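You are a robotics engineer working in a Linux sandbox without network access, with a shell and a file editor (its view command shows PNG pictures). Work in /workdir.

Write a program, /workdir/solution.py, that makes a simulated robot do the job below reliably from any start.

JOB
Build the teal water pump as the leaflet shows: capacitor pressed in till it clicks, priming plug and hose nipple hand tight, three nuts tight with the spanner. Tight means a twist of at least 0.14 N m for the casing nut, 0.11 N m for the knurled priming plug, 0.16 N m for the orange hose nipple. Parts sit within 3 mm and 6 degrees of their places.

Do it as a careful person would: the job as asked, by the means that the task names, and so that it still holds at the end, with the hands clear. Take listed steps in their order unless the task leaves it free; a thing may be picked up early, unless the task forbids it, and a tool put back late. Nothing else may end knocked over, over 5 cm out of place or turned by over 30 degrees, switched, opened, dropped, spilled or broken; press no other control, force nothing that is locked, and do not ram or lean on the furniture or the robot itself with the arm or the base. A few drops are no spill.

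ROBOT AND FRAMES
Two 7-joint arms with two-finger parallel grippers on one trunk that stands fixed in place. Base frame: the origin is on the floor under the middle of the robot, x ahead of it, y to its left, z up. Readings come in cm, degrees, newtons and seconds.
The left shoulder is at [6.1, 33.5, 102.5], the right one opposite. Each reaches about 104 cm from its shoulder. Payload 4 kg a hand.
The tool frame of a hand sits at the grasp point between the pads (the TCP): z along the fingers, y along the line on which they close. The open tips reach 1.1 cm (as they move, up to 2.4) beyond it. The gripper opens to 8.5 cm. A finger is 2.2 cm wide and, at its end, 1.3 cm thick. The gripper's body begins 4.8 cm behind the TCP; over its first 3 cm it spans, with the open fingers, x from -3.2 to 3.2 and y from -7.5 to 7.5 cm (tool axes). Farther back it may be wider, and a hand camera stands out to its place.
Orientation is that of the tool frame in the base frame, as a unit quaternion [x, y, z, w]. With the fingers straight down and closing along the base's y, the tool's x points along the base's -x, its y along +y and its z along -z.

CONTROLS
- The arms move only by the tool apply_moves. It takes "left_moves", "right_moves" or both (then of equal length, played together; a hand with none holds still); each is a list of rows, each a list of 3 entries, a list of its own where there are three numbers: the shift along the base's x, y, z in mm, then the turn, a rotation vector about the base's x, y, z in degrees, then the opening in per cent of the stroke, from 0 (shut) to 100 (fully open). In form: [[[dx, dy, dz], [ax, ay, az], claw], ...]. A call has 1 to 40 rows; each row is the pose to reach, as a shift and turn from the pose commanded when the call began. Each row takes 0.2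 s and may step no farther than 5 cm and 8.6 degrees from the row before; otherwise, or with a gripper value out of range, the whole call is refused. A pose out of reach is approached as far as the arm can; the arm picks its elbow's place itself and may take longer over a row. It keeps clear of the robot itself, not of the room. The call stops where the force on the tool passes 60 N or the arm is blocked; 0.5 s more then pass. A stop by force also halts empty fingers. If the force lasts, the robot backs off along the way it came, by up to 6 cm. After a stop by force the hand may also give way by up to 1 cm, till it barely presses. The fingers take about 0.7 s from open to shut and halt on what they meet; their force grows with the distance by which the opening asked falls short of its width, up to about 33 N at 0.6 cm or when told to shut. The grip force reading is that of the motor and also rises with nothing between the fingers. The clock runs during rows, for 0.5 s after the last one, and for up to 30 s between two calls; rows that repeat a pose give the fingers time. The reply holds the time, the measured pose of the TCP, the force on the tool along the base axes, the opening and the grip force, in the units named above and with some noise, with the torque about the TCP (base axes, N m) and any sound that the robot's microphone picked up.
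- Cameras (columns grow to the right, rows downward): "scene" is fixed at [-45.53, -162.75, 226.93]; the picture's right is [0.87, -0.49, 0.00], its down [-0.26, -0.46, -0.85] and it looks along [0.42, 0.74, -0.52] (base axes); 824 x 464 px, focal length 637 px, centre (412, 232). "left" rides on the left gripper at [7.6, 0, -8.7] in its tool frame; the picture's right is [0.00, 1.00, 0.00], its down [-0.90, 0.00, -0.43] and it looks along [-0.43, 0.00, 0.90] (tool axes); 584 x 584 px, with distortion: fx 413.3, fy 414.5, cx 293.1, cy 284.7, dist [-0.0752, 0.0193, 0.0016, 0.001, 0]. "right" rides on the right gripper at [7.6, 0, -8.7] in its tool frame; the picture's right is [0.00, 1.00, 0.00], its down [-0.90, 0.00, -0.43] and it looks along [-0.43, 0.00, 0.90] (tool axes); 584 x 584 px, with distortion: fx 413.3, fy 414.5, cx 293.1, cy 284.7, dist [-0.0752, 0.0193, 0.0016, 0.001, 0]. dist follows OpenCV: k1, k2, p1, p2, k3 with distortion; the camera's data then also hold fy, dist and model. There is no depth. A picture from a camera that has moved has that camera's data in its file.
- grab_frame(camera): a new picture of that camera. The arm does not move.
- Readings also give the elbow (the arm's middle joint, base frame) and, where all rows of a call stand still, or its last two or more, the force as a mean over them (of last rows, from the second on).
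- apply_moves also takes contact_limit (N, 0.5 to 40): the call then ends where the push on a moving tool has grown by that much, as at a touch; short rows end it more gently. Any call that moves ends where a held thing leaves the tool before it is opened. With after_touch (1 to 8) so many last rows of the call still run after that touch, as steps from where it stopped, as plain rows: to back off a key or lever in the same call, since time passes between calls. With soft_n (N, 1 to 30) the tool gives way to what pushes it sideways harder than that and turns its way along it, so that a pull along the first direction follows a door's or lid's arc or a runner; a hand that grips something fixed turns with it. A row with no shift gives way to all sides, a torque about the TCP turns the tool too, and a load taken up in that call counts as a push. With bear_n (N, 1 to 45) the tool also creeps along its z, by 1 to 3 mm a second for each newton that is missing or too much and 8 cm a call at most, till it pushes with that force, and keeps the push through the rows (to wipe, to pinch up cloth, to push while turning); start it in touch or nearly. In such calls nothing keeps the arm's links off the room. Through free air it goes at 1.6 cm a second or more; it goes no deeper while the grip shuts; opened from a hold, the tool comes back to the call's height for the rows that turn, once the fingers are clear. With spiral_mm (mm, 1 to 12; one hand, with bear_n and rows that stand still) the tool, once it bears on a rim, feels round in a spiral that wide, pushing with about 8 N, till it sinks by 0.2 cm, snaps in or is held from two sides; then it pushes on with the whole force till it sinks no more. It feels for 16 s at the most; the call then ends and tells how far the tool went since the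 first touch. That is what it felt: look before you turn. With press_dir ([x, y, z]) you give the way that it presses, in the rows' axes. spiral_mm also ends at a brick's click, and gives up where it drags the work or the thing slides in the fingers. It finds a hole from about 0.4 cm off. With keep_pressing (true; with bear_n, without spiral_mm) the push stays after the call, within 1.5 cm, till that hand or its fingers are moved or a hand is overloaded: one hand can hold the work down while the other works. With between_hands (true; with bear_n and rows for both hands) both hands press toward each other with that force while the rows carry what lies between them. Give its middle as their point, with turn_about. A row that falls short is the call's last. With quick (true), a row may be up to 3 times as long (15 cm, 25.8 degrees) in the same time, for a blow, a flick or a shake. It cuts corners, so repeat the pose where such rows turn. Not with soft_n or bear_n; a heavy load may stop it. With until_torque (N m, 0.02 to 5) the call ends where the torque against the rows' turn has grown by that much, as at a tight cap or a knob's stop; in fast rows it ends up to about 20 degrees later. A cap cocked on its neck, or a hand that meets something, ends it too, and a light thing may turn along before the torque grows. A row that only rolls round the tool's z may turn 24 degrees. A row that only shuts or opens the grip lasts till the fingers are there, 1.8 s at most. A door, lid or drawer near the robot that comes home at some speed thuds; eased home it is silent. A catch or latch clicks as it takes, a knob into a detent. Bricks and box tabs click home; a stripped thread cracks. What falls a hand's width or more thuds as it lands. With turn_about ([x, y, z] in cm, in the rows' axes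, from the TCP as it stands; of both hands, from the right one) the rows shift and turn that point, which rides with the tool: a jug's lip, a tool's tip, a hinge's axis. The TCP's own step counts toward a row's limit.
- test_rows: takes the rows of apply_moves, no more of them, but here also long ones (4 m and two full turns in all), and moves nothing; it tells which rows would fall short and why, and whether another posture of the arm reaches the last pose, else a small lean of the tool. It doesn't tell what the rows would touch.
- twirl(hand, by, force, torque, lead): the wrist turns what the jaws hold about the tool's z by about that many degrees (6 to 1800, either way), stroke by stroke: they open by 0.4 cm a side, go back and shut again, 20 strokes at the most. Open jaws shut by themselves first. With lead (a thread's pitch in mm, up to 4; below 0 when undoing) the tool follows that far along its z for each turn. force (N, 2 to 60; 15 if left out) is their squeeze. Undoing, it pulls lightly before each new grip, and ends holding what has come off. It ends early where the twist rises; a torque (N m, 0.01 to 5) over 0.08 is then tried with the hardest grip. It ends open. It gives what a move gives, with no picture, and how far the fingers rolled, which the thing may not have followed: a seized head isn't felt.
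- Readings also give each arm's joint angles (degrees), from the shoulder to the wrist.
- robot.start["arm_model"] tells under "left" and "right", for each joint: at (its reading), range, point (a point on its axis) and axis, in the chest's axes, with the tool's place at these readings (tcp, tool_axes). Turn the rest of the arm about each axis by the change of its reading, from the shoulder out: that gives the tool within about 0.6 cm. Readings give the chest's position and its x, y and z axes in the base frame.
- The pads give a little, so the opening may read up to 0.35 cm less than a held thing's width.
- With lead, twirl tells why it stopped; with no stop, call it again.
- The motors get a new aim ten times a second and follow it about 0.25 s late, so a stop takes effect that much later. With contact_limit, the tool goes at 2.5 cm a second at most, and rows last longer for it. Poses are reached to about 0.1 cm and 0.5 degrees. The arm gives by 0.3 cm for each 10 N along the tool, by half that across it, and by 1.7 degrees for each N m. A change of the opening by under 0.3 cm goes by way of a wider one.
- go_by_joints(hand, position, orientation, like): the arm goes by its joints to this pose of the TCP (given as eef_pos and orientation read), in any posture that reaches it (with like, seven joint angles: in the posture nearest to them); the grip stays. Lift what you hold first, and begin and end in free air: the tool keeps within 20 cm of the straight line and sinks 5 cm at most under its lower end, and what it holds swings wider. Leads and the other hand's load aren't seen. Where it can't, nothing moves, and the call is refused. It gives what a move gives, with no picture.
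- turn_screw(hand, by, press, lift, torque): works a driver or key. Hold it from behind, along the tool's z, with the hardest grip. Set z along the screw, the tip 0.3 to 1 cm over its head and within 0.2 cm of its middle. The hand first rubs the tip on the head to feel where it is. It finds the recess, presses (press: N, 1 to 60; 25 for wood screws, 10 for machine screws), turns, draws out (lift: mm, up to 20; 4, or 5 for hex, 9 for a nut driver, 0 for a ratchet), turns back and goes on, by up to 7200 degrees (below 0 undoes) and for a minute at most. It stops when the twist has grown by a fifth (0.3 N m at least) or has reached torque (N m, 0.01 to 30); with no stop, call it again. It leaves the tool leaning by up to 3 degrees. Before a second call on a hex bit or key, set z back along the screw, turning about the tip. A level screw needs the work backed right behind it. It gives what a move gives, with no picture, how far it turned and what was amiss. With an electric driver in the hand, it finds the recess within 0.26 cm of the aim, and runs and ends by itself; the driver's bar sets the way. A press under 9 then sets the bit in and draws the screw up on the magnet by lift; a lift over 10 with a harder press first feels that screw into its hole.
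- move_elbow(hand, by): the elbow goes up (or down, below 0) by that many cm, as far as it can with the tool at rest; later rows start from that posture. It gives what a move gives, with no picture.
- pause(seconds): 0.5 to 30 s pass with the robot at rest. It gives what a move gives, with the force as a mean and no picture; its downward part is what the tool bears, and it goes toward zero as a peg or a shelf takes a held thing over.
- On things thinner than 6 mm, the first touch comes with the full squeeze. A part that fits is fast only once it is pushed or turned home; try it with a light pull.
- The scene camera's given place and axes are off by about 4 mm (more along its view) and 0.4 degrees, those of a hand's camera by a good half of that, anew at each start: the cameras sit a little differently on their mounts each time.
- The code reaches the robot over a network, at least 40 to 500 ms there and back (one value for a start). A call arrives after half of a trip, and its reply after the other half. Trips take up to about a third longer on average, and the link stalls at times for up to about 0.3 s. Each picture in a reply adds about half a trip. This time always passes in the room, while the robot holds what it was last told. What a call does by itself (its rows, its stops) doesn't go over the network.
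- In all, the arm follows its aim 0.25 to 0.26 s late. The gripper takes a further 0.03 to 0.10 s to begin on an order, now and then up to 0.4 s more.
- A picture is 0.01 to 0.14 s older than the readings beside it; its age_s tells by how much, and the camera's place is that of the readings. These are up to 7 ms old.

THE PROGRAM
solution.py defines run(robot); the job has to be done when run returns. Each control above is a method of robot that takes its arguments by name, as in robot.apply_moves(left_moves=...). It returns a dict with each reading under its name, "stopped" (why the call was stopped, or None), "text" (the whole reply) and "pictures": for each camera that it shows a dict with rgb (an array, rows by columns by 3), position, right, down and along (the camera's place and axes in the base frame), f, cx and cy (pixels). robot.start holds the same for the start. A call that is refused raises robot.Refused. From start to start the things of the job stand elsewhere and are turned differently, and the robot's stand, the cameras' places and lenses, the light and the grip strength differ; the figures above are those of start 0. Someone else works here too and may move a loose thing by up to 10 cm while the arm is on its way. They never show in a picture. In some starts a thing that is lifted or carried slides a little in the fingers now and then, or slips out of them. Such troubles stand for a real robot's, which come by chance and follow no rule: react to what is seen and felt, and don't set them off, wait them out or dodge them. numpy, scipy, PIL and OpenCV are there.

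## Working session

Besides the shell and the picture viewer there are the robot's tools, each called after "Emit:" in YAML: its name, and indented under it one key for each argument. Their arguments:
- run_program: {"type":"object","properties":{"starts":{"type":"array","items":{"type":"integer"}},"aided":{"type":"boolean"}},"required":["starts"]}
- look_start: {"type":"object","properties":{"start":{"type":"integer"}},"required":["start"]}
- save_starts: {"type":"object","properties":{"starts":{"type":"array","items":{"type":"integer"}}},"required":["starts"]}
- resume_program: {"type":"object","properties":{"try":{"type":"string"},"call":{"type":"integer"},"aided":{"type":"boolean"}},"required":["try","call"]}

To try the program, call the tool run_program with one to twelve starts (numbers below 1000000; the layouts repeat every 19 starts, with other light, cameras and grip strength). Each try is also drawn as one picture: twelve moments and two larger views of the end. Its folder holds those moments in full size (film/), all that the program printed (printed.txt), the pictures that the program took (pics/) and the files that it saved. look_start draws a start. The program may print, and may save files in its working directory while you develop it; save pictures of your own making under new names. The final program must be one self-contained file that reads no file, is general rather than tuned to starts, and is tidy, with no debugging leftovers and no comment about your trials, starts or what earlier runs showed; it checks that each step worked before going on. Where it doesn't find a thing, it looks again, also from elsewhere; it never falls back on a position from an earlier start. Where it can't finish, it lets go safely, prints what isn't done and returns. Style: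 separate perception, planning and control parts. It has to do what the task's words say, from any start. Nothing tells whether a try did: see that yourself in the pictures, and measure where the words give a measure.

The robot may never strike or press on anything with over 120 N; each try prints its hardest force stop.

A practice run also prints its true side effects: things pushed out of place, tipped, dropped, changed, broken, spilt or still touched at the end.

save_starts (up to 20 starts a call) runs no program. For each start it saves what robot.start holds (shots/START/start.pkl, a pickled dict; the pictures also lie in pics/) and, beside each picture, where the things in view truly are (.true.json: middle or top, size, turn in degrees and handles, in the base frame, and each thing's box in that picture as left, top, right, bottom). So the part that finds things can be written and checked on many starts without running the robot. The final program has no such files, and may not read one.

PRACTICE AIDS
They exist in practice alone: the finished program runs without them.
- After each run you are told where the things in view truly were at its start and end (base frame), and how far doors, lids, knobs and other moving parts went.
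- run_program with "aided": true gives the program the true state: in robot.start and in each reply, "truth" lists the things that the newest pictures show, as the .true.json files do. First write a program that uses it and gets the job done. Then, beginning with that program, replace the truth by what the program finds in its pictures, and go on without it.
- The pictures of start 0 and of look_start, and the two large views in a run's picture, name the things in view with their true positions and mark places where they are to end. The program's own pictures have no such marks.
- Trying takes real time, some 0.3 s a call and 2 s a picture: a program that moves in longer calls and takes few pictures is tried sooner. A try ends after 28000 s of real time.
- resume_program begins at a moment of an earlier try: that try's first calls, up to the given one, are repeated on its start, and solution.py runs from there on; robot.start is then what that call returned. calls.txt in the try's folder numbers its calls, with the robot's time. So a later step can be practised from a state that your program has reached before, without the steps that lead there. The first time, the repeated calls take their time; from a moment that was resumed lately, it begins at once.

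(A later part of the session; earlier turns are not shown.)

```bash
cd /workdir; cat dev/src/40_plan.py
```

```text
# ======================================================================================
# Planning
# ======================================================================================

CAMERA_AT = np.array([7.6, 0.0, -8.7])
CAMERA_LOOK = unit([-0.43, 0.0, 0.903])
LEVEL_TILT = 25.5           # at this lean of the hand its camera looks straight down
HAND_BODY = ((-3.8, 3.8), (-3.8, 3.8), (-14.0, -4.8))
HAND_CAMERA = ((5.0, 10.0), (-2.2, 2.2), (-11.5, -7.5))
HAND_WRIST = ((-5.0, 5.0), (-5.0, 5.0), (-35.0, -16.0))
WRIST_BACK = 30.95
WRIST_REACH = 72.3
TEST_PANEL = box_points(((81.0, 95.0), (-13.0, 0.8), (0.0, 12.0)), 8)        # fixed on the bench
ELBOW_ROOM = 8.0            # how far outboard of the shoulder the elbow may go
WRIST_LIMIT = ((37.0, 51.0), (45.0, 56.3))      # x, and the y beyond which the forearm meets door frame or wall


def view_pose(target, distance, yaw=0.0, tilt=LEVEL_TILT):
    """The hand's pose from which its camera looks at a point."""
    axes = hand_axes(yaw, tilt)
    return frame(target - axes @ (distance * CAMERA_LOOK + CAMERA_AT), axes)


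def pinch(point, width, yaw, tilt, depth):
    """The hand's pose with a point between the pads, so far behind the tips."""
    axes = hand_axes(yaw, tilt)
    return frame(point - axes[:, 2] * (tip_reach(width) - depth), axes)


def hand_points(pose, opening):
    return place(pose, np.vstack([box_points(box, 4) for box in (*finger_boxes(opening), HAND_BODY, HAND_CAMERA)]))


@dataclass
class Grip:
    """Where the fingers take a part: its width there, and the height of the tips' lowest corner."""
    width: float
    low: float
    tilt: float = 0.0
    depth: float = 0.4      # how far behind the tips the pads cross the part's axis
    spare: float = 1.6      # how much wider the fingers open to reach round it
    offset: tuple = (0, 0)  # of the fingers from the part's axis: toward the camera, and to the left
    yaw: float = 0.0        # of the hand on the part
    period: float = 0.0     # the turn after which the same grip fits again; 0 for any

    def pose(self, foot, yaw, tilt=None):
        tilt = self.tilt if tilt is None else tilt
        height = self.low + self.depth * np.cos(np.radians(tilt)) + 1.1 * np.sin(np.radians(abs(tilt)))
        return pinch(foot + turn(UP, yaw) @ [*self.offset, height], self.width, yaw, tilt, self.depth)

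    def yaws(self, pose):
        if not self.period:
            return np.arange(-90.0, 91.0, 5.0)
        return wrap(yaw_of(pose) + self.yaw + np.arange(0, 360, self.period))


@dataclass
class Seat:
    """Where a part goes, in the housing's frame."""
    part: Part
    grip: Grip
    foot: np.ndarray        # where its foot ends
    entry: float            # the height of its foot where it begins to go on
    period: float = 0.0     # the turn after which it fits again; 0 for any
    look: Part = None       # how the pump looks from then on, if that changes
    reach: float = 0.0      # if not 0, the height down to which its foot is carried
    slack: float = 0.3      # how far short of that it may stop
    proud: float = 0.4      # how much too high it may look in its place
    twist: float = 0.0      # for a screwed fitting, the torque to give it


CUP_GRIP = Grip(3.68, 3.9, 28, 0.95, 1.8)
SPANNER_GRIP = Grip(1.35, -0.3, spare=1.05, offset=(-7.6, 0), yaw=180, period=360)

CAPACITOR_SEAT = Seat(CAPACITOR, Grip(3.0, 3.1, 25, 1.1), CUP * [1, 1, 0] + UP * 4.3, CUP[2], proud=1.4)
ROTOR_SEAT = Seat(ROTOR, Grip(1.2, 9.4, 28, 1.6, 2.0), UP * 3.0, 9.8)
BEARING_SEAT = Seat(BEARING, Grip(3.2, 0.15), UP * 11.2, SHAFT_TOP)
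SHIELD_SEAT = Seat(SHIELD, Grip(4.15, 2.13), UP * 10.8, SHAFT_TOP, 120, SHIELDED)
GASKET_SEAT = Seat(GASKET, Grip(1.0, -0.45, spare=0.7, offset=(0, -4.0), yaw=-90, period=360),
                   UP * 12.4, 13.9, look=GASKETED, reach=14.15)
SEAL_SEAT = Seat(SEAL, Grip(2.4, 0.3), UP * 13.4, SHAFT_TOP)
IMPELLER_SEAT = Seat(IMPELLER, Grip(5.85, 0.08, spare=1.35, yaw=-6.5, period=60), UP * 14.8, SHAFT_TOP, 360)
CASING_SEAT = Seat(CASING, Grip(3.5, 4.55, 22, 0.55), UP * 12.58, STUD_TOP + 0.15, 360, CLOSED)
PLUG_SEAT = Seat(PLUG, Grip(2.2, 1.05), PLUG_PORT + UP * 11.8, 17.55,
                 reach=17.3, slack=0.6, proud=0.6, twist=0.17)
NIPPLE_SEAT = Seat(NIPPLE, Grip(3.3, 1.2), NIPPLE_PORT + UP * 11.78, 18.75,
                   reach=18.45, slack=0.6, proud=0.7, twist=0.225)

NUT_FOOT = 13.58
NUT_SEATS = {angle: Seat(NUT, Grip(1.3, 0.1, spare=1.0, period=60), polar(STUD_CIRCLE, angle, NUT_FOOT),
                         STUD_TOP, 180, reach=14.33, slack=0.42) for angle in STUD_ANGLES}
NUT_OFFSET = 0.6            # the pads stand this far outward of a nut that they turn, to clear the casing
NUT_STROKE = 60.0
NUT_STROKES = 36            # from the start of the thread to the seat
NUT_EASE = 45.0             # a nut is turned back so far from its seat, lest it tip the casing
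NUT_SHUT, NUT_LOOSE = 0.9, 1.9
NUT_TWIST = 0.26
SPANNER_PLAY = 12.0         # how far the spanner turns on a nut that is already tight
SPANNER_ROOM = {0.0: (-80, 112), 120.0: (-112, 112), -120.0: (-112, 80)}   # from a stud's outward line
FITTING_LEAD = 0.17
FIRST_TURN = 130.0          # that starts a fitting's thread
LIFT_SPARE = 1.5            # how much wider than a fallen part the fingers open

STACKING_PLACE = upright((73.5, 30.3, 0), 0.0)
SCREWING_PLACE = upright((69.7, 36.5, 0), -66.0)
PARKING_PLACE = np.array([52.0, 30.0, 28.0])
TOW_PIVOT = np.array([1.7, 0.0, 0.0])
TOW_TURN = 36.0


def clearance(pose, opening, obstacles):
    """How far the hand stays from things given as points with all below them solid."""
    near = obstacles[np.linalg.norm((obstacles - pose[:3, 3])[:, :2], axis=1) < 14]
    apart = hand_points(pose, opening)[:, None] - near
    return float(np.maximum(np.linalg.norm(apart[..., :2], axis=2), apart[..., 2]).min(initial=9.0))


def choose_grasp(kinematics, grip, pose, obstacles, goal=None, period=0.0, shun=(), ground=None):
    """The hand's yaw and lean for taking a part, so that it can also be brought to a goal.

    shun: grasps that have failed.
    ground: what stands round a part that is not on its holder.
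    """
    foot, opening, options = pose[:3, 3], grip.width + grip.spare, []
    heading = kinematics.heading(foot) if period else max(0.0, kinematics.heading(foot))
    for lean in (0, 6, 12, 20):
        tilt, yaws = grip.tilt + lean, grip.yaws(pose)
        levels = [grip.pose(foot, yaw, tilt) for yaw in yaws]
        hands = np.array([hand_points(tipping(pose) @ level, opening) for level in levels])
        overlaps = ground.overlap(hands) if ground else np.zeros(len(yaws))
        for yaw, level, hand, overlap in zip(yaws, levels, hands, overlaps - overlaps.min()):
            grasp = tipping(pose) @ level
            poses = [raised(grasp, 4)]
            cost = 2000 * (lean + overlap) + wrap(yaw - heading * bool(tilt)) ** 2
            cost += 2e4 * (hand_points(level, opening)[:, 2].min() - hand[:, 2].min())
            if goal is not None and period:
                carried = upright(goal[:3, 3], yaw_of(pose) + wrap(yaw_of(goal) - yaw_of(pose), period))
                poses.append(raised(carried @ inverse(pose) @ grasp, 3))
                cost += yaw_of(poses[1]) ** 2
            if all(kinematics.reaches(p) and abs(yaw_of(p)) < 125 for p in poses):
                cost += 1e5 * max(0.0, 0.6 - clearance(grasp, opening, obstacles))
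                cost += 5e4 * sum(abs(wrap(yaw - yaw_of(other), 180)) < 25 for other in shun)
                options.append((cost, yaw, tilt))
        for cost, yaw, tilt in sorted(options)[:6]:
            grasp = tipping(pose) @ grip.pose(foot, yaw, tilt)
            if (cost < 2000 * (lean + 6) or lean == 20) and kinematics.can_descend(grasp, foot[2] + 22):
                return yaw, tilt
    raise Failed("it lies out of the arm's reach")


class Ground:
    """How high things stand on the bench: the holders, the known things, and the walls."""

    def __init__(self, maps, earlier, bodies, bench):
        def shows(test, pictures):
            return np.any([test(image) & clear for image, clear in pictures], 0)

        holders = ~shows(is_mat, maps) & (~shows(is_mat, earlier) | shows(is_wood, maps))
        heights = 1.5 * cv2.medianBlur(holders.astype(np.uint8), 5)
        for points in (*bodies, TEST_PANEL + UP * bench):
            hull = cv2.convexHull(self.cells(points)[:, ::-1].astype(np.int32))
            patch = cv2.fillConvexPoly(np.zeros_like(heights), hull, points[:, 2].max() - bench)
            heights = np.maximum(heights, cv2.dilate(patch, np.ones((7, 7))))
        heights[MAP_XS > 88.0] = heights[:, MAP_YS > 60.0] = 99.0
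        self.bench, self.tops = bench, bench + heights

    @staticmethod
    def cells(points):
        cells = np.round((points[..., :2] - [MAP_XS[0], MAP_YS[0]]) / MAP_STEP).astype(int)
        return np.clip(cells, 0, [len(MAP_XS) - 1, len(MAP_YS) - 1])

    def overlap(self, points):
        """How deep points reach into things, summed."""
        cells = self.cells(points)
        return np.clip(self.tops[cells[..., 0], cells[..., 1]] + 0.1 - points[..., 2], 0, 2).sum(-1)


@dataclass
class Lift:
    """A way to take a fallen part, and the lean of the hand that sets it down again."""
    grasp: np.ndarray
    width: float
    tilt: float
    cost: float

    def points(self, pose):
        return np.vstack([hand_points(pose, self.width + LIFT_SPARE), place(pose, box_points(HAND_WRIST, 5))])


def waist(part, pose):
    """The middle of a part's thickest piece, and its width."""
    radius, low, high = max(part.solid.cylinders)
    return place(pose, UP * (low + high) / 2), 2 * radius


def lifts(part, pose):
    """Ways to turn a fallen part: upright if the hand can lean that far, else only onto its side."""
    (point, width), axis = waist(part, pose), pose[:3, 2]
    tipping_angle = np.degrees(np.arctan2(part.solid.cylinders[0][0], part.height / 2))
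    settles = tipping_angle - 8 if tipping_angle > 45 else 0.0      # from this lean it drops onto its foot
    ends = ((0, settles, 0), (90, 0, 40), (-90, 0, 40))
    period = 180 if part.solid.reversible else 360
    yaws = np.arange(-150, 151, 30) if axis[2] < -0.9 else bearing_of(axis) + np.array([0, 180])
    rolls = (0, -12, 12, -22, 22) if abs(axis[2]) < 0.45 else (0,)
    for yaw, tilt, depth in itertools.product(yaws, (-35, -28, -14, 0, 14, 28, 45, 62), (1.0, 0.6, 0.25)):
        lean = np.degrees(np.arctan2(axis @ polar(1, yaw), axis[2]))
        for (end, slack, cost), turns, roll in itertools.product(ends, (-period, 0, period), rolls):
            needed = tilt + lean + turns - end
            setting = np.clip(np.clip(needed, -28, 62), needed - slack, needed + slack)
            if -35 <= setting <= 78 and not (end and part is IMPELLER):
                cost += max(0, setting - 62) + 0.1 * (abs(tilt) + abs(needed - setting)) + 0.6 * abs(roll) - 4 * depth
                yield Lift(turned(pinch(point, width, yaw, tilt, depth), roll, point, axis), width, setting, cost)
    if abs(axis[2]) < 0.45 and 2 < part.height < 6.5:
        for side, tilt, depth in itertools.product((90, -90), (-20, 0, 20, 40), (0.8, 0.3)):
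            grasp = pinch(place(pose, UP * part.height / 2), part.height, bearing_of(axis) + side, tilt, depth)
            yield Lift(grasp, part.height, tilt, 50 + 0.1 * abs(tilt) - 4 * depth)


def choose_lift(kinematics, part, pose, ground, shun, clear):
    """The best way to take a fallen part; shun: grasps that have failed."""
    def cost(lift):
        again = sum(np.linalg.norm(turn_between(lift.grasp, grasp)) < 13 for grasp in shun)
        return lift.cost + 1000 * again + 8 * ground.overlap(lift.points(lift.grasp))

    options = [lift for lift in lifts(part, pose)
               if all(hand_points(lift.grasp, lift.width + spare)[:, 2].min() > ground.bench + 0.05
                      for spare in (0, LIFT_SPARE))]
    for lift in sorted(options, key=cost):
        if kinematics.can_descend(lift.grasp, clear):
            return lift
    raise Failed("it lies out of the arm's reach")


def choose_drag(kinematics, part, pose, ground, clear):
    """The pose of the shut fingers on top of a part that can't be taken, and a shift that draws it into the open."""
    body = place(pose, part.solid.edges.points if part.solid else part.body)
    middle = waist(part, pose)[0] if part.solid else pose[:3, 3]
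    foot, top = np.r_[middle[:2], body[:, 2].min()], np.ptp(body[:, 2])
    room = np.vstack([ring(part.radius + margin, 0.2).points for margin in (1.0, 2.5, 4.0)]) + foot
    lengths = (4.0, 8.0) if foot[2] < ground.bench + 0.6 else (4.0,)
    options = []
    for yaw, tilt in itertools.product(range(-120, 121, 30), (15, 35, 60)):
        hand = Grip(0.0, top, tilt, 0.0, offset=(0.8 * np.cos(np.radians(tilt)), 0)).pose(foot, yaw)
        swept = np.vstack([hand_points(hand, 0.0), place(hand, box_points(HAND_WRIST, 5)), body + 0.3 * UP])
        for length, direction in itertools.product(lengths, range(0, 360, 20)):
            shift = polar(length, direction)
            plumb = pinch(foot + shift + 6 * UP, 0.0, 0.0, 0.0, 0.0)
            cost = sum(ground.overlap(swept + share * shift) for share in (0, 0.15, 0.4, 0.7, 1))
            cost += 0.5 * ground.overlap(room + shift) + 12 * gap(plumb, kinematics.within_reach(plumb))
            if kinematics.reaches(shifted(hand, shift)) and foot[0] + shift[0] > 52:
                options.append((cost + 0.2 * tilt + 0.03 * abs(yaw) + length, hand, shift))
    for _, hand, shift in sorted(options, key=lambda option: option[0])[:300]:
        if kinematics.can_descend(hand, clear):
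            return hand, shift
    raise Failed("it lies out of the arm's reach")


def choose_spot(kinematics, part, pose, lift, ground, clear):
    """The hand's pose that sets a lifted part down on the bare mat, with room to take it up again."""
    spots = np.array(list(itertools.product(np.arange(51, 80, 1.5), np.arange(4, 56, 1.5), [ground.bench])))
    options = []
    for yaw in range(-140, 141, 20):
        hand = frame(rotation=hand_axes(yaw, lift.tilt))
        rest = hand @ inverse(lift.grasp) @ pose
        (point, width), edges = waist(part, rest), place(rest, part.solid.edges.points)
        origin = np.r_[point[:2], edges[:, 2].min()]
        hand, point, edges = shifted(hand, -origin), point - origin, edges - origin
        lying = 80 < lean_of(rest) < 100
        again = pinch(point, width, bearing_of(rest[:3, 2]) * lying, -28 * lying, 0.3)
        if abs(yaw_of(again)) > 150:
            continue
        points = np.vstack([lift.points(hand), lift.points(again), edges, ring(part.radius + 0.8, 0.2).points])
        for spot, overlap in zip(spots, ground.overlap(points + spots[:, None])):
            if kinematics.reaches(shifted(again, spot + 5 * UP)):
                cost = 8 * overlap + 0.03 * abs(yaw) + 0.1 * gap(frame(spot), pose)
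                options.append((cost, shifted(hand, spot)))
    for _, hand in sorted(options, key=lambda option: option[0])[:300]:
        if kinematics.can_descend(hand, clear):
            return hand
    raise Failed("there is no room to set it down")


def standoff(pose, distance):
    """A pose short of another from which the camera sees past the held part."""
    yaw = yaw_of(pose)
    back = shifted(pose, polar(-distance, yaw, 1.5))
    return turned(back, -15 if lean_of(pose) > 168 else 0, back[:3, 3], polar(1, yaw + 90))


def arc(pose, centre, start, end, rows, opening):
    """Waypoints that turn the hand about an upright axis."""
    return [(turned(pose, start + (end - start) * (k + 1) / rows, centre), opening) for k in range(rows)]


def nut_hand(centre, outward):
    """The hand's pose at the start of a stroke on a nut, with its tips just over the casing's ear."""
    grip = Grip(1.3, NUT_FOOT + 0.13, offset=(NUT_OFFSET if abs(wrap(outward)) < 90 else -NUT_OFFSET, 0))
    return grip.pose(centre, wrap(outward, 180) + NUT_STROKE / 2)


def nut_stroke(start, centre, done=0.0, rows=3):
    """Waypoints that turn a nut, with a light push onto its thread."""
    return arc(raised(start, -0.04), centre, -done, -NUT_STROKE, rows, NUT_SHUT)


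def nut_regrip(start, centre):
    """Waypoints that open the fingers, turn them back and shut them on the next pair of flats."""
    back = arc(start, centre, -NUT_STROKE, 0, 3, NUT_LOOSE)
    return [(nut_stroke(start, centre)[-1][0], NUT_LOOSE), *back, back[-1], (start, NUT_SHUT)]


def tow_path(start, goal):
    """Poses of the pump while it is drawn by its cup like a trailer: swivel, roll, swivel."""
    goal = upright([*goal[:2, 3], start[2, 3]], yaw_of(goal))
    first, last = place(start, TOW_PIVOT), place(goal, TOW_PIVOT)
    heading = yaw_of(start) + wrap(bearing_of(first - last) - yaw_of(start), 180)
    corners = [start, goal]
    if abs(place(inverse(start), last)[1]) > 1.6:
        corners[1:1] = [upright(pivot - turn(UP, heading) @ TOW_PIVOT, heading) for pivot in (first, last)]
    poses = []
    for a, b in zip(corners, corners[1:]):
        count = 1 + int(np.linalg.norm(place(b, CUP) - place(a, CUP)) / 0.5)
        poses += [between(a, b, (k + 1) / count) for k in range(count)]
    return list(itertools.takewhile(lambda p: abs(wrap(yaw_of(p) - yaw_of(start))) <= TOW_TURN, poses))[:37]


def stands_at(pump, goal):
    """Whether the pump stands near enough to a working place."""
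    x, y = (pump - goal)[:2, 3]
    return -0.8 < x < 0.65 and abs(y) < 2.2 and abs(wrap(yaw_of(pump) - yaw_of(goal))) < 5.5


def workable(kinematics, pump):
    """Whether the fingers and the spanner can get at all three nuts."""
    hands = [nut_hand(place(pump, polar(STUD_CIRCLE, angle)), yaw_of(pump) + angle) for angle in STUD_ANGLES]
    return (gap(pump, SCREWING_PLACE) < 4.0 and abs(wrap(yaw_of(pump) - yaw_of(SCREWING_PLACE))) < 16
            and all(kinematics.reaches(raised(hand, 2.0)) for hand in hands)
            and all(spanner_sweep(kinematics, pump, angle) for angle in STUD_ANGLES))


def wiggle(start, centre, radius):
    """Waypoints that circle outward and back while they rock about an upright axis."""
    rocked = [turned(start, 3.0 * np.sin(k * np.pi / 2.5), centre) for k in range(1, 31)]
    return [(shifted(pose, polar(radius * np.sin(k * np.pi / 30), 45 * k)), 0.0) for k, pose in enumerate(rocked, 1)]


def rocking(start, centre, rise, angle):
    """Waypoints that rise while they rock about an upright axis."""
    shares = np.linspace(0, 1, 25 if angle else 11)[1:]
    return [(raised(turned(start, angle * np.sin(8 * np.pi * share), centre), rise * share), 0.0) for share in shares]


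def spanner_sweep(kinematics, pump, angle):
    """The directions of the handle, first and last, between which a nut can be turned, or None."""
    outward = yaw_of(pump) + angle
    centre = place(pump, polar(STUD_CIRCLE, angle, STUD_TOP + 1.0))
    low, high = SPANNER_ROOM[angle]
    runs = [[]]
    for handle in outward + np.arange(high, low - 1, -2.0):
        pose = SPANNER_GRIP.pose(centre, handle + 180)
        if kinematics.reaches(pose) and abs(yaw_of(pose)) < 106:
            runs[-1].append(handle)
        elif runs[-1]:
            runs.append([])
    handles = max(runs, key=len)
    if len(handles) < 31:
        return None
    sweeps = [(handles[k], handles[min(k + 35, len(handles) - 1)]) for k in range(max(1, len(handles) - 35))]
    first, last = min(sweeps, key=lambda sweep: abs(wrap(np.mean(sweep) + 180)))
    return max(first, last + 67), last


def between(start, end, share):
    rotation = Rotation.from_rotvec(turn_between(start, end) * share, degrees=True).as_matrix()
    return frame(start[:3, 3] + share * (end[:3, 3] - start[:3, 3]), rotation @ start[:3, :3])


class Kinematics:
    """The arm's chain of joints, to choose postures with the elbow up and inboard."""

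    def __init__(self, model, chest):
        self.rest, self.range = np.array(model["at"]), np.array(model["range"])
        self.points, self.axes = np.array(model["point"]) + chest, unit(model["axis"])
        self.tool = frame(np.array(model["tcp"]) + chest, np.array(model["tool_axes"]).T)
        self.shoulder = self.points[1]

    def forward(self, angles):
        rotations = Rotation.from_rotvec(self.axes * (angles - self.rest)[:, None], degrees=True).as_matrix()
        link, points, axes = np.eye(4), [], []
        for point, axis, rotation in zip(self.points, self.axes, rotations):
            points.append(place(link, point))
            axes.append(link[:3, :3] @ axis)
            link = link @ frame(point - rotation @ point, rotation)
        return link @ self.tool, np.array(points), np.array(axes)

    def correction(self, angles, pose, joints):
        """The least change of some joints that brings the tool to a pose, and the miss before it."""
        tool, points, axes = self.forward(angles)
        miss = np.r_[pose[:3, 3] - tool[:3, 3], 30 * np.radians(turn_between(tool, pose))]
        jacobian = np.c_[np.cross(axes, tool[:3, 3] - points), 30 * axes].T * joints
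        step = np.degrees(jacobian.T @ np.linalg.solve(jacobian @ jacobian.T + 2 * np.eye(6), miss))
        return step * min(1, 20 / (np.abs(step).max() + 1e-9)), np.abs(miss).max()

    def solve(self, pose, swivel):
        angles = np.array([0, 45, swivel, 60, 0, 60, np.clip(-yaw_of(pose), -165, 165)], float)
        for _ in range(80):
            step, miss = self.correction(angles, pose, np.arange(7) != 2)
            if miss < 0.05:
                return angles
            angles = np.clip(angles + step, self.range[:, 0] + 2, self.range[:, 1] - 2)
        return None

    def elbow_swing(self, angles, poses):
        """How far the elbow gets outboard of the shoulder while the tool goes through the poses."""
        here, points, _ = self.forward(angles)
        widest = points[3, 1]
        for pose in poses:
            count = 1 + int(np.linalg.norm(turn_between(here, pose)) / 5 + np.linalg.norm((pose - here)[:3, 3]) / 2)
            for k in range(count):
                angles = angles + self.correction(angles, between(here, pose, (k + 1) / count), 1)[0]
            here = pose
            widest = max(widest, self.forward(angles)[1][3, 1])
        return widest - self.shoulder[1]

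    def posture(self, pose, ahead=()):
        """Joint angles for a pose that keep the elbow inboard, also through the poses ahead."""
        best, least = None, ELBOW_ROOM - 1.5
        for swivel in range(10, 80, 10):
            angles = self.solve(pose, swivel)
            swing = np.inf if angles is None else self.elbow_swing(angles, ahead)
            if swing < 3.0:
                return angles
            if swing < least:
                best, least = angles, swing
        return best

    def halfway(self, start, end):
        """A pose and its joint angles midway between two postures, and how far the tool would sag there."""
        middle = (start + end) / 2
        first, tool, last = (self.forward(angles)[0] for angles in (start, middle, end))
        pose = self.within_reach(frame((first + last)[:3, 3] / 2, tool[:3, :3]))
        return pose, middle, min(first[2, 3], last[2, 3]) - tool[2, 3]

    def can_descend(self, pose, clear):
        """Whether the hand gets down to a pose from the clear height, with the wrist bent."""
        above = raised(pose, 4)
        angles = self.posture(self.aloft(above, clear), [above, pose]) if self.reaches(above) else None
        return angles is not None and abs(angles[5]) > 15 and abs(angles[6]) < 165

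    def aloft(self, pose, clear):
        return self.within_reach(raised(pose, max(0.0, clear - pose[2, 3])))

    def reaches(self, pose):
        wrist = place(pose, [0, 0, -WRIST_BACK])
        return np.linalg.norm(wrist - self.shoulder) < WRIST_REACH and wrist[1] < np.interp(wrist[0], *WRIST_LIMIT)

    def heading(self, point):
        return bearing_of(point - self.shoulder)

    def within_reach(self, pose):
        """The pose, drawn off the wall and toward the shoulder on its level as far as needed."""
        for _ in range(200):
            wrist = place(pose, [0, 0, -WRIST_BACK])
            pose = shifted(pose, [0, min(0.0, np.interp(wrist[0], *WRIST_LIMIT) - 0.01 - wrist[1]), 0])
            if self.reaches(pose):
                break
            pose = shifted(pose, polar(-0.2, self.heading(wrist)))
        return pose
```

```bash
cd /workdir; cat dev/src/50_arm.py dev/src/20_parts.py
```

```text
# ======================================================================================
# Control
# ======================================================================================

STROKE = 8.5
SAG = 1.5                   # how far the tool may sink on its way through free air


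class Arm:
    """The left arm, moved by absolute poses."""

    def __init__(self, robot):
        self.robot = robot
        self.kinematics = Kinematics(robot.start["arm_model"]["left"],
                                     np.array(robot.start["chest position"]))
        self.mount = np.eye(4)
        self.opening = STROKE
        self.heard = ""
        self.load = 0.0
        self.read(robot.start)
        self.aim = self.pose

    def read(self, reply):
        self.reply = reply
        self.pose = frame(reply["left_eef_pos"], Rotation.from_quat(reply["left_orientation"]).as_matrix())
        self.width = reply["left_width"]
        self.angles = np.array(reply["left_joint angles"])
        self.force = np.array(reply.get("left_mean force", reply["left_force"]))
        self.torque = np.array(reply["left_wrist_torque"])
        self.stopped = reply["stopped"]
        self.heard += reply["text"]
        return self.stopped

    def call(self, control, goal=None, **arguments):
        """Runs a control, keeps track of the commanded pose, and notices a lost load."""
        stopped = self.read(getattr(self.robot, control)(**arguments))
        if goal is not None and stopped and "row's line" in stopped:
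            way = goal[:3, 3] - self.aim[:3, 3]
            share = (self.pose - self.aim)[:3, 3] @ way / max(way @ way, 1e-9)
            self.aim = between(self.aim, goal, np.clip(share, 0, 1))
        elif goal is not None and not stopped and np.linalg.norm((goal - self.pose)[:3, 3]) < 1.0:
            self.aim = goal
        elif control != "pause":
            self.aim = self.pose
        if self.load and (self.width < 0.6 * self.load or "left the tool" in (stopped or "")):
            self.load = 0.0
            raise Dropped("it slipped out of the fingers")
        if "left the tool" in (stopped or ""):
            raise Failed("a move was cut short")
        return stopped

    def play(self, steps, **options):
        """Runs rows given as (shift, turn, opening) from the commanded pose."""
        rows = [[[float(v) for v in np.multiply(shift, 10)], [float(v) for v in rotation],
                 float(np.clip(100 * opening / STROKE, 0, 100))] for shift, rotation, opening in steps]
        poses = [frame(self.aim[:3, 3] + shift,
                       Rotation.from_rotvec(rotation, degrees=True).as_matrix() @ self.aim[:3, :3])
                 for shift, rotation, _ in steps]
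        room = max(ELBOW_ROOM, self.kinematics.elbow_swing(self.angles, []) + 2)
        if self.kinematics.elbow_swing(self.angles, poses) > room:
            raise Failed("the elbow would swing out too far")
        self.opening = steps[-1][2]
        return self.call("apply_moves", poses[-1], left_moves=rows, **options)

    def step(self, shift=(0, 0, 0), rotation=(0, 0, 0), pace=3.0, spin=6.0, hold=0, opening=None, **options):
        """Shifts and turns the hand in a straight line, by at most pace and spin a row."""
        shift, rotation = np.array(shift, float), np.array(rotation, float)
        opening = self.opening if opening is None else opening
        count = int(np.ceil(max(np.linalg.norm(shift) / pace, np.linalg.norm(rotation) / spin, 1e-6)))
        count = min(count, 40 - hold)
        shares = [min(1, (k + 1) / count) for k in range(count + hold)]
        return self.play([(shift * s, rotation * s, opening) for s in shares], **options)

    def move(self, pose, **options):
        return self.step(pose[:3, 3] - self.aim[:3, 3], turn_between(self.aim, pose), **options)

    def follow(self, waypoints, **options):
        """Runs through (pose, opening) pairs, one to a row."""
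        return self.play([(pose[:3, 3] - self.aim[:3, 3], turn_between(self.aim, pose), opening)
                          for pose, opening in waypoints], **options)

    def orbit(self, centre, angle, hold=0):
        """Turns the hand about an upright axis."""
        waypoints = arc(self.aim, centre, 0, angle, 1 + int(abs(angle) / 6), self.opening)
        return self.follow(waypoints + waypoints[-1:] * hold)

    def settle(self, pose, within=0.04, tries=6):
        """Moves to a pose and works off the error that the joints' friction leaves."""
        self.move(pose, pace=1.5, hold=3)
        for _ in range(tries):
            miss, twist = pose[:3, 3] - self.pose[:3, 3], turn_between(self.pose, pose)
            if self.stopped or (np.linalg.norm(miss * [1, 1, 0.5]) < within and np.linalg.norm(twist) < 0.4):
                break
            self.step(0.6 * miss, twist if np.linalg.norm(twist) > 0.3 else 0 * twist, hold=3)

    def swing(self, pose, ahead=()):
        """Goes to a pose in free air by the joints, which also renews the posture."""
        angles = self.kinematics.posture(pose, ahead)
        if angles is None:
            raise Failed("a place is out of the arm's reach")
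        self.swing_by(pose, angles, 3)

    def swing_by(self, pose, angles, splits):
        """Where the tool would sag on its way, or no way is found, it goes in halves."""
        halfway, middle, sag = self.kinematics.halfway(self.angles, angles)
        if sag < SAG or not splits:
            try:
                if self.call("go_by_joints", pose, hand="left", position=pose[:3, 3].tolist(), like=angles.tolist(),
                             orientation=Rotation.from_matrix(pose[:3, :3]).as_quat().tolist()):
                    raise Failed("the arm met something on its way")
                return
            except self.robot.Refused:
                if not splits:
                    raise
        self.swing_by(halfway, middle, splits - 1)
        self.swing_by(pose, angles, splits - 1)

    def travel(self, pose, clear, ahead=()):
        """Goes up to the clear height, across, and down to the pose."""
        if self.pose[2, 3] < clear - 0.5:
            self.move(self.kinematics.aloft(self.pose, clear))
        self.swing(self.kinematics.aloft(pose, clear), [pose, *ahead])
        if np.linalg.norm(self.pose[:3, 3] - pose[:3, 3]) > 0.3:
            self.move(pose, pace=0.5, contact_limit=12)
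        if self.stopped:
            raise Failed("the hand met something on its way")

    def lower(self, depth, force, pace=0.1):
        """Goes straight down; tells whether it touched something."""
        return self.step(-UP * depth, pace=pace, contact_limit=force)

    def feel(self, force):
        """Presses down, feels round in a small spiral for the way in, and pushes on."""
        row = [[0, 0, 0], [0, 0, 0], 100 * self.opening / STROKE]
        self.call("apply_moves", left_moves=[row] * 3, bear_n=force, spiral_mm=2.5, press_dir=[0, 0, -1])

    def grip(self, opening):
        self.load = 0.0
        self.step(opening=opening, hold=1)
        return self.width

    def twist(self, centre):
        """The torque with which the hand turns a thing clockwise about an upright axis."""
        return float(self.torque[2] + np.cross(self.pose[:3, 3] - centre, self.force)[2] / 100)

    def sidestep(self):
        """The shift that would ease a sideways push on the resting tool, if there is one."""
        push = self.force * [1, 1, 0]
        return np.clip(0.03 * push, -0.12, 0.12) * (np.linalg.norm(push) > 1.2)

    def relax(self, centre):
        """Takes the sideways push and the twist about an upright axis off the resting tool."""
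        for _ in range(4):
            twist, aside = self.twist(centre), self.sidestep()
            if abs(twist) < 0.07 and not aside.any():
                return
            self.follow([(shifted(turned(self.aim, 7 * twist, centre), aside), self.opening)] * 4)

    def wait(self, seconds=0.5):
        self.call("pause", seconds=seconds)

    def look(self):
        self.wait()
        picture = self.robot.grab_frame(camera="left")["pictures"]["left"]
        return View(picture, self.pose, self.width, self.mount)


# ======================================================================================
# The parts: each in its own frame, z up from its foot
# ======================================================================================

STUD_CIRCLE = 5.6
STUD_ANGLES = (0.0, 120.0, -120.0)
STUD_TOP = 14.88
SHAFT_TOP = 16.4
CUP = np.array([-7.63, 0.0, 6.55])
PLUG_PORT = polar(5.6, -60.0, 4.97)
NIPPLE_PORT = np.array([0.0, 0.0, 6.15])


@dataclass
class Outline:
    """Edges of a part as points with their directions; rods add view-dependent sides."""
    points: np.ndarray = field(default_factory=lambda: np.zeros((0, 3)))
    tangents: np.ndarray = field(default_factory=lambda: np.zeros((0, 3)))
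    rods: tuple = ()

    def __add__(self, other):
        return Outline(np.vstack([self.points, other.points]),
                       np.vstack([self.tangents, other.tangents]), self.rods + other.rods)

    def moved(self, pose):
        rods = tuple((place(pose, a), place(pose, b), r) for a, b, r in self.rods)
        return Outline(place(pose, self.points), self.tangents @ pose[:3, :3].T, rods)

    def seen_from(self, eye):
        points, tangents = [self.points], [self.tangents]
        for a, b, radius in self.rods:
            if abs(unit(b - a) @ unit(eye - a)) > 0.98:
                continue
            side = radius * unit(np.cross(b - a, eye - a))
            for sign in (-1, 1):
                line = path([a + sign * side, b + sign * side])
                points.append(line.points)
                tangents.append(line.tangents)
        return np.vstack(points), np.vstack(tangents)


def ring(radius, z, centre=(0, 0, 0), arc=(0.0, 360.0)):
    count = max(4, int((18 + 9 * radius) * (arc[1] - arc[0]) / 360))
    angles = arc[0] + (np.arange(count) + 0.5) / count * (arc[1] - arc[0])
    return Outline(np.array([polar(radius, a, z) + [centre[0], centre[1], 0] for a in angles]),
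                   np.array([polar(1, a + 90) for a in angles]))


def path(corners, step=0.25):
    outline = Outline()
    for a, b in zip(np.array(corners[:-1], float), np.array(corners[1:], float)):
        count = max(3, int(np.linalg.norm(b - a) / step))
        along = (np.arange(count)[:, None] + 0.5) / count
        outline += Outline(a + along * (b - a), np.tile(unit(b - a), (count, 1)))
    return outline


def rod(radius, low, high, centre=(0, 0, 0)):
    return Outline(rods=((np.array([centre[0], centre[1], low]),
                          np.array([centre[0], centre[1], high]), radius),))


@dataclass
class Solid:
    """A part from any side: its edges, and the cylinders (radius, low, high) that hide some of them."""
    edges: Outline
    cylinders: tuple
    reversible: bool = False    # whether it serves either way up

    def seen_from(self, eye):
        points, tangents = self.edges.seen_from(eye)
        probes = points[:, None] + unit(eye - points)[:, None] * np.geomspace(0.1, 9, 24)[:, None]
        radius, z = np.hypot(probes[..., 0], probes[..., 1]), probes[..., 2]
        hidden = np.any([(radius < r - 0.02) & (z > low) & (z < high) for r, low, high in self.cylinders], (0, 2))
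        return points[~hidden], tangents[~hidden]


def lathed(*cylinders, bore=0.0, reversible=False):
    edges = [rod(r, low, high) + ring(r, low) + ring(r, high) for r, low, high in cylinders]
    edges += [ring(bore, z) for z in (cylinders[0][1], cylinders[-1][2]) if bore]
    return Solid(sum(edges, Outline()), cylinders, reversible)


def hexagon(across_flats, z):
    """A hexagon with a corner on the x axis."""
    return path([polar(across_flats / np.sqrt(3), 60 * k, z) for k in range(7)], 0.15)


def threefold(outline):
    return sum((outline.moved(upright((0, 0, 0), a)) for a in STUD_ANGLES), Outline())


def ear(z):
    centre = (STUD_CIRCLE, 0, 0)
    return ring(0.467, z, centre) + ring(0.98, z, centre, (-80, 80))


def flatted(radius, flat, z):
    """A circle with a flat that faces -y."""
    half = np.degrees(np.arccos(flat / radius))
    return (ring(radius, z, arc=(half - 90, 270 - half))
            + path([polar(radius, -90 - half, z), polar(radius, half - 90, z)], 0.08))


def vanes():
    """The hollow sides of the impeller's six vanes."""
    curve = path([polar(r, 6.3 + 57 * np.log(r / 2), 0.98) for r in np.linspace(1.3, 2.75, 4)])
    return sum((curve.moved(upright((0, 0, 0), a)) for a in range(0, 360, 60)), Outline())


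@dataclass(eq=False)
class Part:
    name: str
    outline: Outline
    circles: tuple          # (radius, z) of the edges round its axis that give it away
    radius: float
    height: float
    rest: float             # how high its foot stands over the bench when laid out
    period: float = 0.0     # the turn after which it looks the same; 0 for a round part
    colour: str = "grey"
    spots: tuple = ()       # (radius, z) of the faces that show that colour
    skirt: Outline = field(default_factory=Outline)     # edges that show only while it is held
    sure: float = 0.43      # the score of its outline that proves a find
    solid: Solid = None     # its shape, if it can tumble

    @property
    def extent(self):
        return float(np.linalg.norm(self.outline.points[:, :2], axis=1).max())

    @property
    def body(self):
        """Points whose hull holds the part."""
        return np.vstack([self.outline.points, self.outline.points * [1, 1, 0]])

    def upended(self, pose):
        return pose @ frame(UP * self.height, turn([1, 0, 0], 180))


def crowned(part, height, below=Outline()):
    """The pump as it looks from above with a part uppermost."""
    return Part("pump", STUDS + below + part.outline.moved(frame(UP * height)),
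                tuple((r, z + height) for r, z in part.circles), HOUSING.radius, STUD_TOP, 0.0, 120,
                part.colour, tuple((r, z + height) for r, z in part.spots))


STUDS = threefold(ring(0.3, STUD_TOP, (STUD_CIRCLE, 0, 0)) + rod(0.4, 13.6, 14.7, (STUD_CIRCLE, 0, 0)))
CUP_RIM = ring(1.55, 6.5, CUP) + ring(1.83, 6.57, CUP)
HOUSING_RIM = (ring(4.34, 11.08) + ring(4.67, 11.12)
               + threefold(ring(0.92, 11.13, (STUD_CIRCLE, 0, 0), (-120, 120))))
FINS = ring(5.7, 0.0) + ring(5.7, 9.5)
OUTLET = ring(1.2, 4.2, polar(6.6, -60.0))
CAPACITOR_LEADS = ring(0.2, 5.85) + ring(0.45, 5.85) + ring(0.7, 5.85)
CAPACITOR_LETTERS = ring(1.5, 4.4) + ring(1.5, 4.7) + ring(1.5, 5.0)
SHIELD_RIM = threefold(ear(1.59) + ring(4.7, 1.6, arc=(18, 102))) + ring(3.5, 2.05)
STUD_END = ring(0.3, 0.0)
SHAFT_END = flatted(0.555, 0.42, 13.4)
NUT_EDGES = sum((path([polar(0.75, a, 0.05), polar(0.75, a, 0.6)], 0.1) for a in range(0, 360, 60)),
                hexagon(1.3, 0.0) + hexagon(1.3, 0.64) + ring(0.4, 0.0) + ring(0.4, 0.64))
SPANNER_RING = ring(1.02, 0.8) + ring(0.73, 0.8)
SPANNER_SHANK = sum((path([(1.4, s * 0.66, 0.55), (4.0, s * 0.55, 0.55), (10.5, s * 0.62, 0.55),
                           (13.4, s * 0.82, 0.55)], 0.4) for s in (-1, 1)), Outline())

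HOUSING = Part("housing", HOUSING_RIM + ring(2.24, 9.6) + CUP_RIM + STUDS,
               ((4.34, 11.08), (4.67, 11.12), (2.24, 9.6)), 5.6, STUD_TOP, 0.0, 360)
CAPACITOR = Part("capacitor", ring(1.48, 5.7) + rod(1.5, 2.8, 5.5), ((1.48, 5.7),), 1.5, 5.8, 1.8,
                 0, "white", ((1.2, 5.7),), ring(1.5, 0.05, arc=(-50, 50)) + ring(1.5, 0.05, arc=(-45, 45)),
                 solid=lathed((1.5, 0.03, 5.75)))
ROTOR = Part("rotor", ring(1.37, 6.85) + ring(2.08, 6.8) + ring(0.77, 8.2) + ring(0.58, 8.2) + ring(0.555, 13.4)
             + rod(0.6, 8.4, 11.3) + rod(2.2, 2.0, 6.4), ((1.37, 6.85), (2.08, 6.8), (0.555, 13.4)),
             2.2, 13.4, 1.6, 0, "grey", ((1.7, 6.85),), sure=0.35,
             solid=lathed((0.58, 0.1, 1.78), (2.22, 1.78, 6.65), (0.8, 6.65, 8.17), (0.58, 8.17, 13.4)))
BEARING = Part("bearing", ring(0.6, 0.93) + ring(0.86, 0.93) + ring(1.36, 0.9) + ring(1.57, 0.9),
               ((0.6, 0.93), (0.86, 0.93), (1.36, 0.9), (1.57, 0.9)), 1.6, 1.0, 1.0, 0,
               "grey", ((1.1, 0.9),), solid=lathed((1.58, 0.05, 0.95), bore=0.6, reversible=True))
SHIELD = Part("end shield", ring(0.72, 2.63) + ring(2.04, 2.6) + ring(3.12, 2.06) + SHIELD_RIM,
              ((0.72, 2.63), (2.04, 2.6), (3.12, 2.06), (4.7, 1.6)), 4.7, 2.6, 0.0, 120,
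              "grey", ((1.4, 2.6), (4.1, 1.6)))
GASKET = Part("gasket", ring(3.66, 0.2) + ring(4.49, 0.2), ((3.66, 0.2), (4.49, 0.2)), 4.5, 0.2,
              2.0, 0, "red", ((4.07, 0.2),))
SEAL = Part("shaft seal", ring(0.615, 1.39) + ring(1.2, 1.4), ((0.615, 1.39), (1.2, 1.4)), 1.2, 1.4,
            1.0, 0, "black", ((0.9, 1.4),), solid=lathed((1.2, 0, 1.4), bore=0.615, reversible=True))
IMPELLER = Part("impeller", ring(0.7, 1.5) + ring(1.06, 1.45) + ring(2.88, 0.18) + vanes(),
                ((0.7, 1.5), (1.06, 1.45), (2.88, 0.18)), 2.9, 1.5, 1.0, 60, "brass", ((2.0, 0.4),),
                solid=lathed((2.88, 0, 0.18), (1.06, 0.18, 1.5), bore=0.62))
CASING = Part("casing", ring(1.04, 6.12) + ring(1.76, 6.1) + ring(3.7, 4.38) + ring(4.1, 3.81)
              + threefold(ear(1.0)) + ring(0.525, 4.95, PLUG_PORT) + ring(0.92, 4.93, PLUG_PORT),
              ((1.04, 6.12), (1.76, 6.1), (4.1, 3.81)), 4.6, 6.2, 0.0, 360, "teal", ((2.8, 4.4),))
NUT = Part("nut", ring(0.4, 0.64) + hexagon(1.3, 0.58), ((0.4, 0.64), (0.68, 0.58)), 0.75, 0.65, 1.2,
           60, "grey", ((0.53, 0.64),), solid=Solid(NUT_EDGES, ((0.66, 0.0, 0.64),), reversible=True))
PLUG = Part("priming plug", ring(1.0, 2.18) + rod(1.1, 1.0, 2.0), ((1.04, 2.18),), 1.1, 2.2, 1.0, 0,
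            "brass", ((0.3, 2.2), (0.7, 2.2), (0.85, 0.95), (0.2, 0.2)), solid=lathed((0.44, 0, 0.8), (1.06, 0.8, 2.16)))
NIPPLE = Part("hose nipple", ring(0.575, 4.71) + ring(0.82, 4.71) + ring(1.6, 2.28),
              ((0.575, 4.71), (0.82, 4.71), (1.6, 2.28)), 1.65, 4.7, 0.9, 0, "red", ((1.3, 2.3),),
              solid=lathed((0.98, 0.04, 0.9), (1.63, 0.9, 2.3), (0.87, 2.3, 4.7), bore=0.575))
SPANNER = Part("spanner", SPANNER_RING + SPANNER_SHANK
               + ring(1.46, 0.6, (15.05, -0.1, 0), (80, 150)) + ring(1.46, 0.6, (15.05, -0.1, 0), (215, 300)),
               ((1.02, 0.8), (0.73, 0.8)), 1.05, 0.9, 1.3, 360, "grey", ((0.88, 0.8),))

SHIELDED = crowned(SHIELD, 10.8)
GASKETED = crowned(GASKET, 12.4, SHIELD_RIM.moved(frame(UP * 10.8)))
CLOSED = crowned(CASING, 12.58)
```

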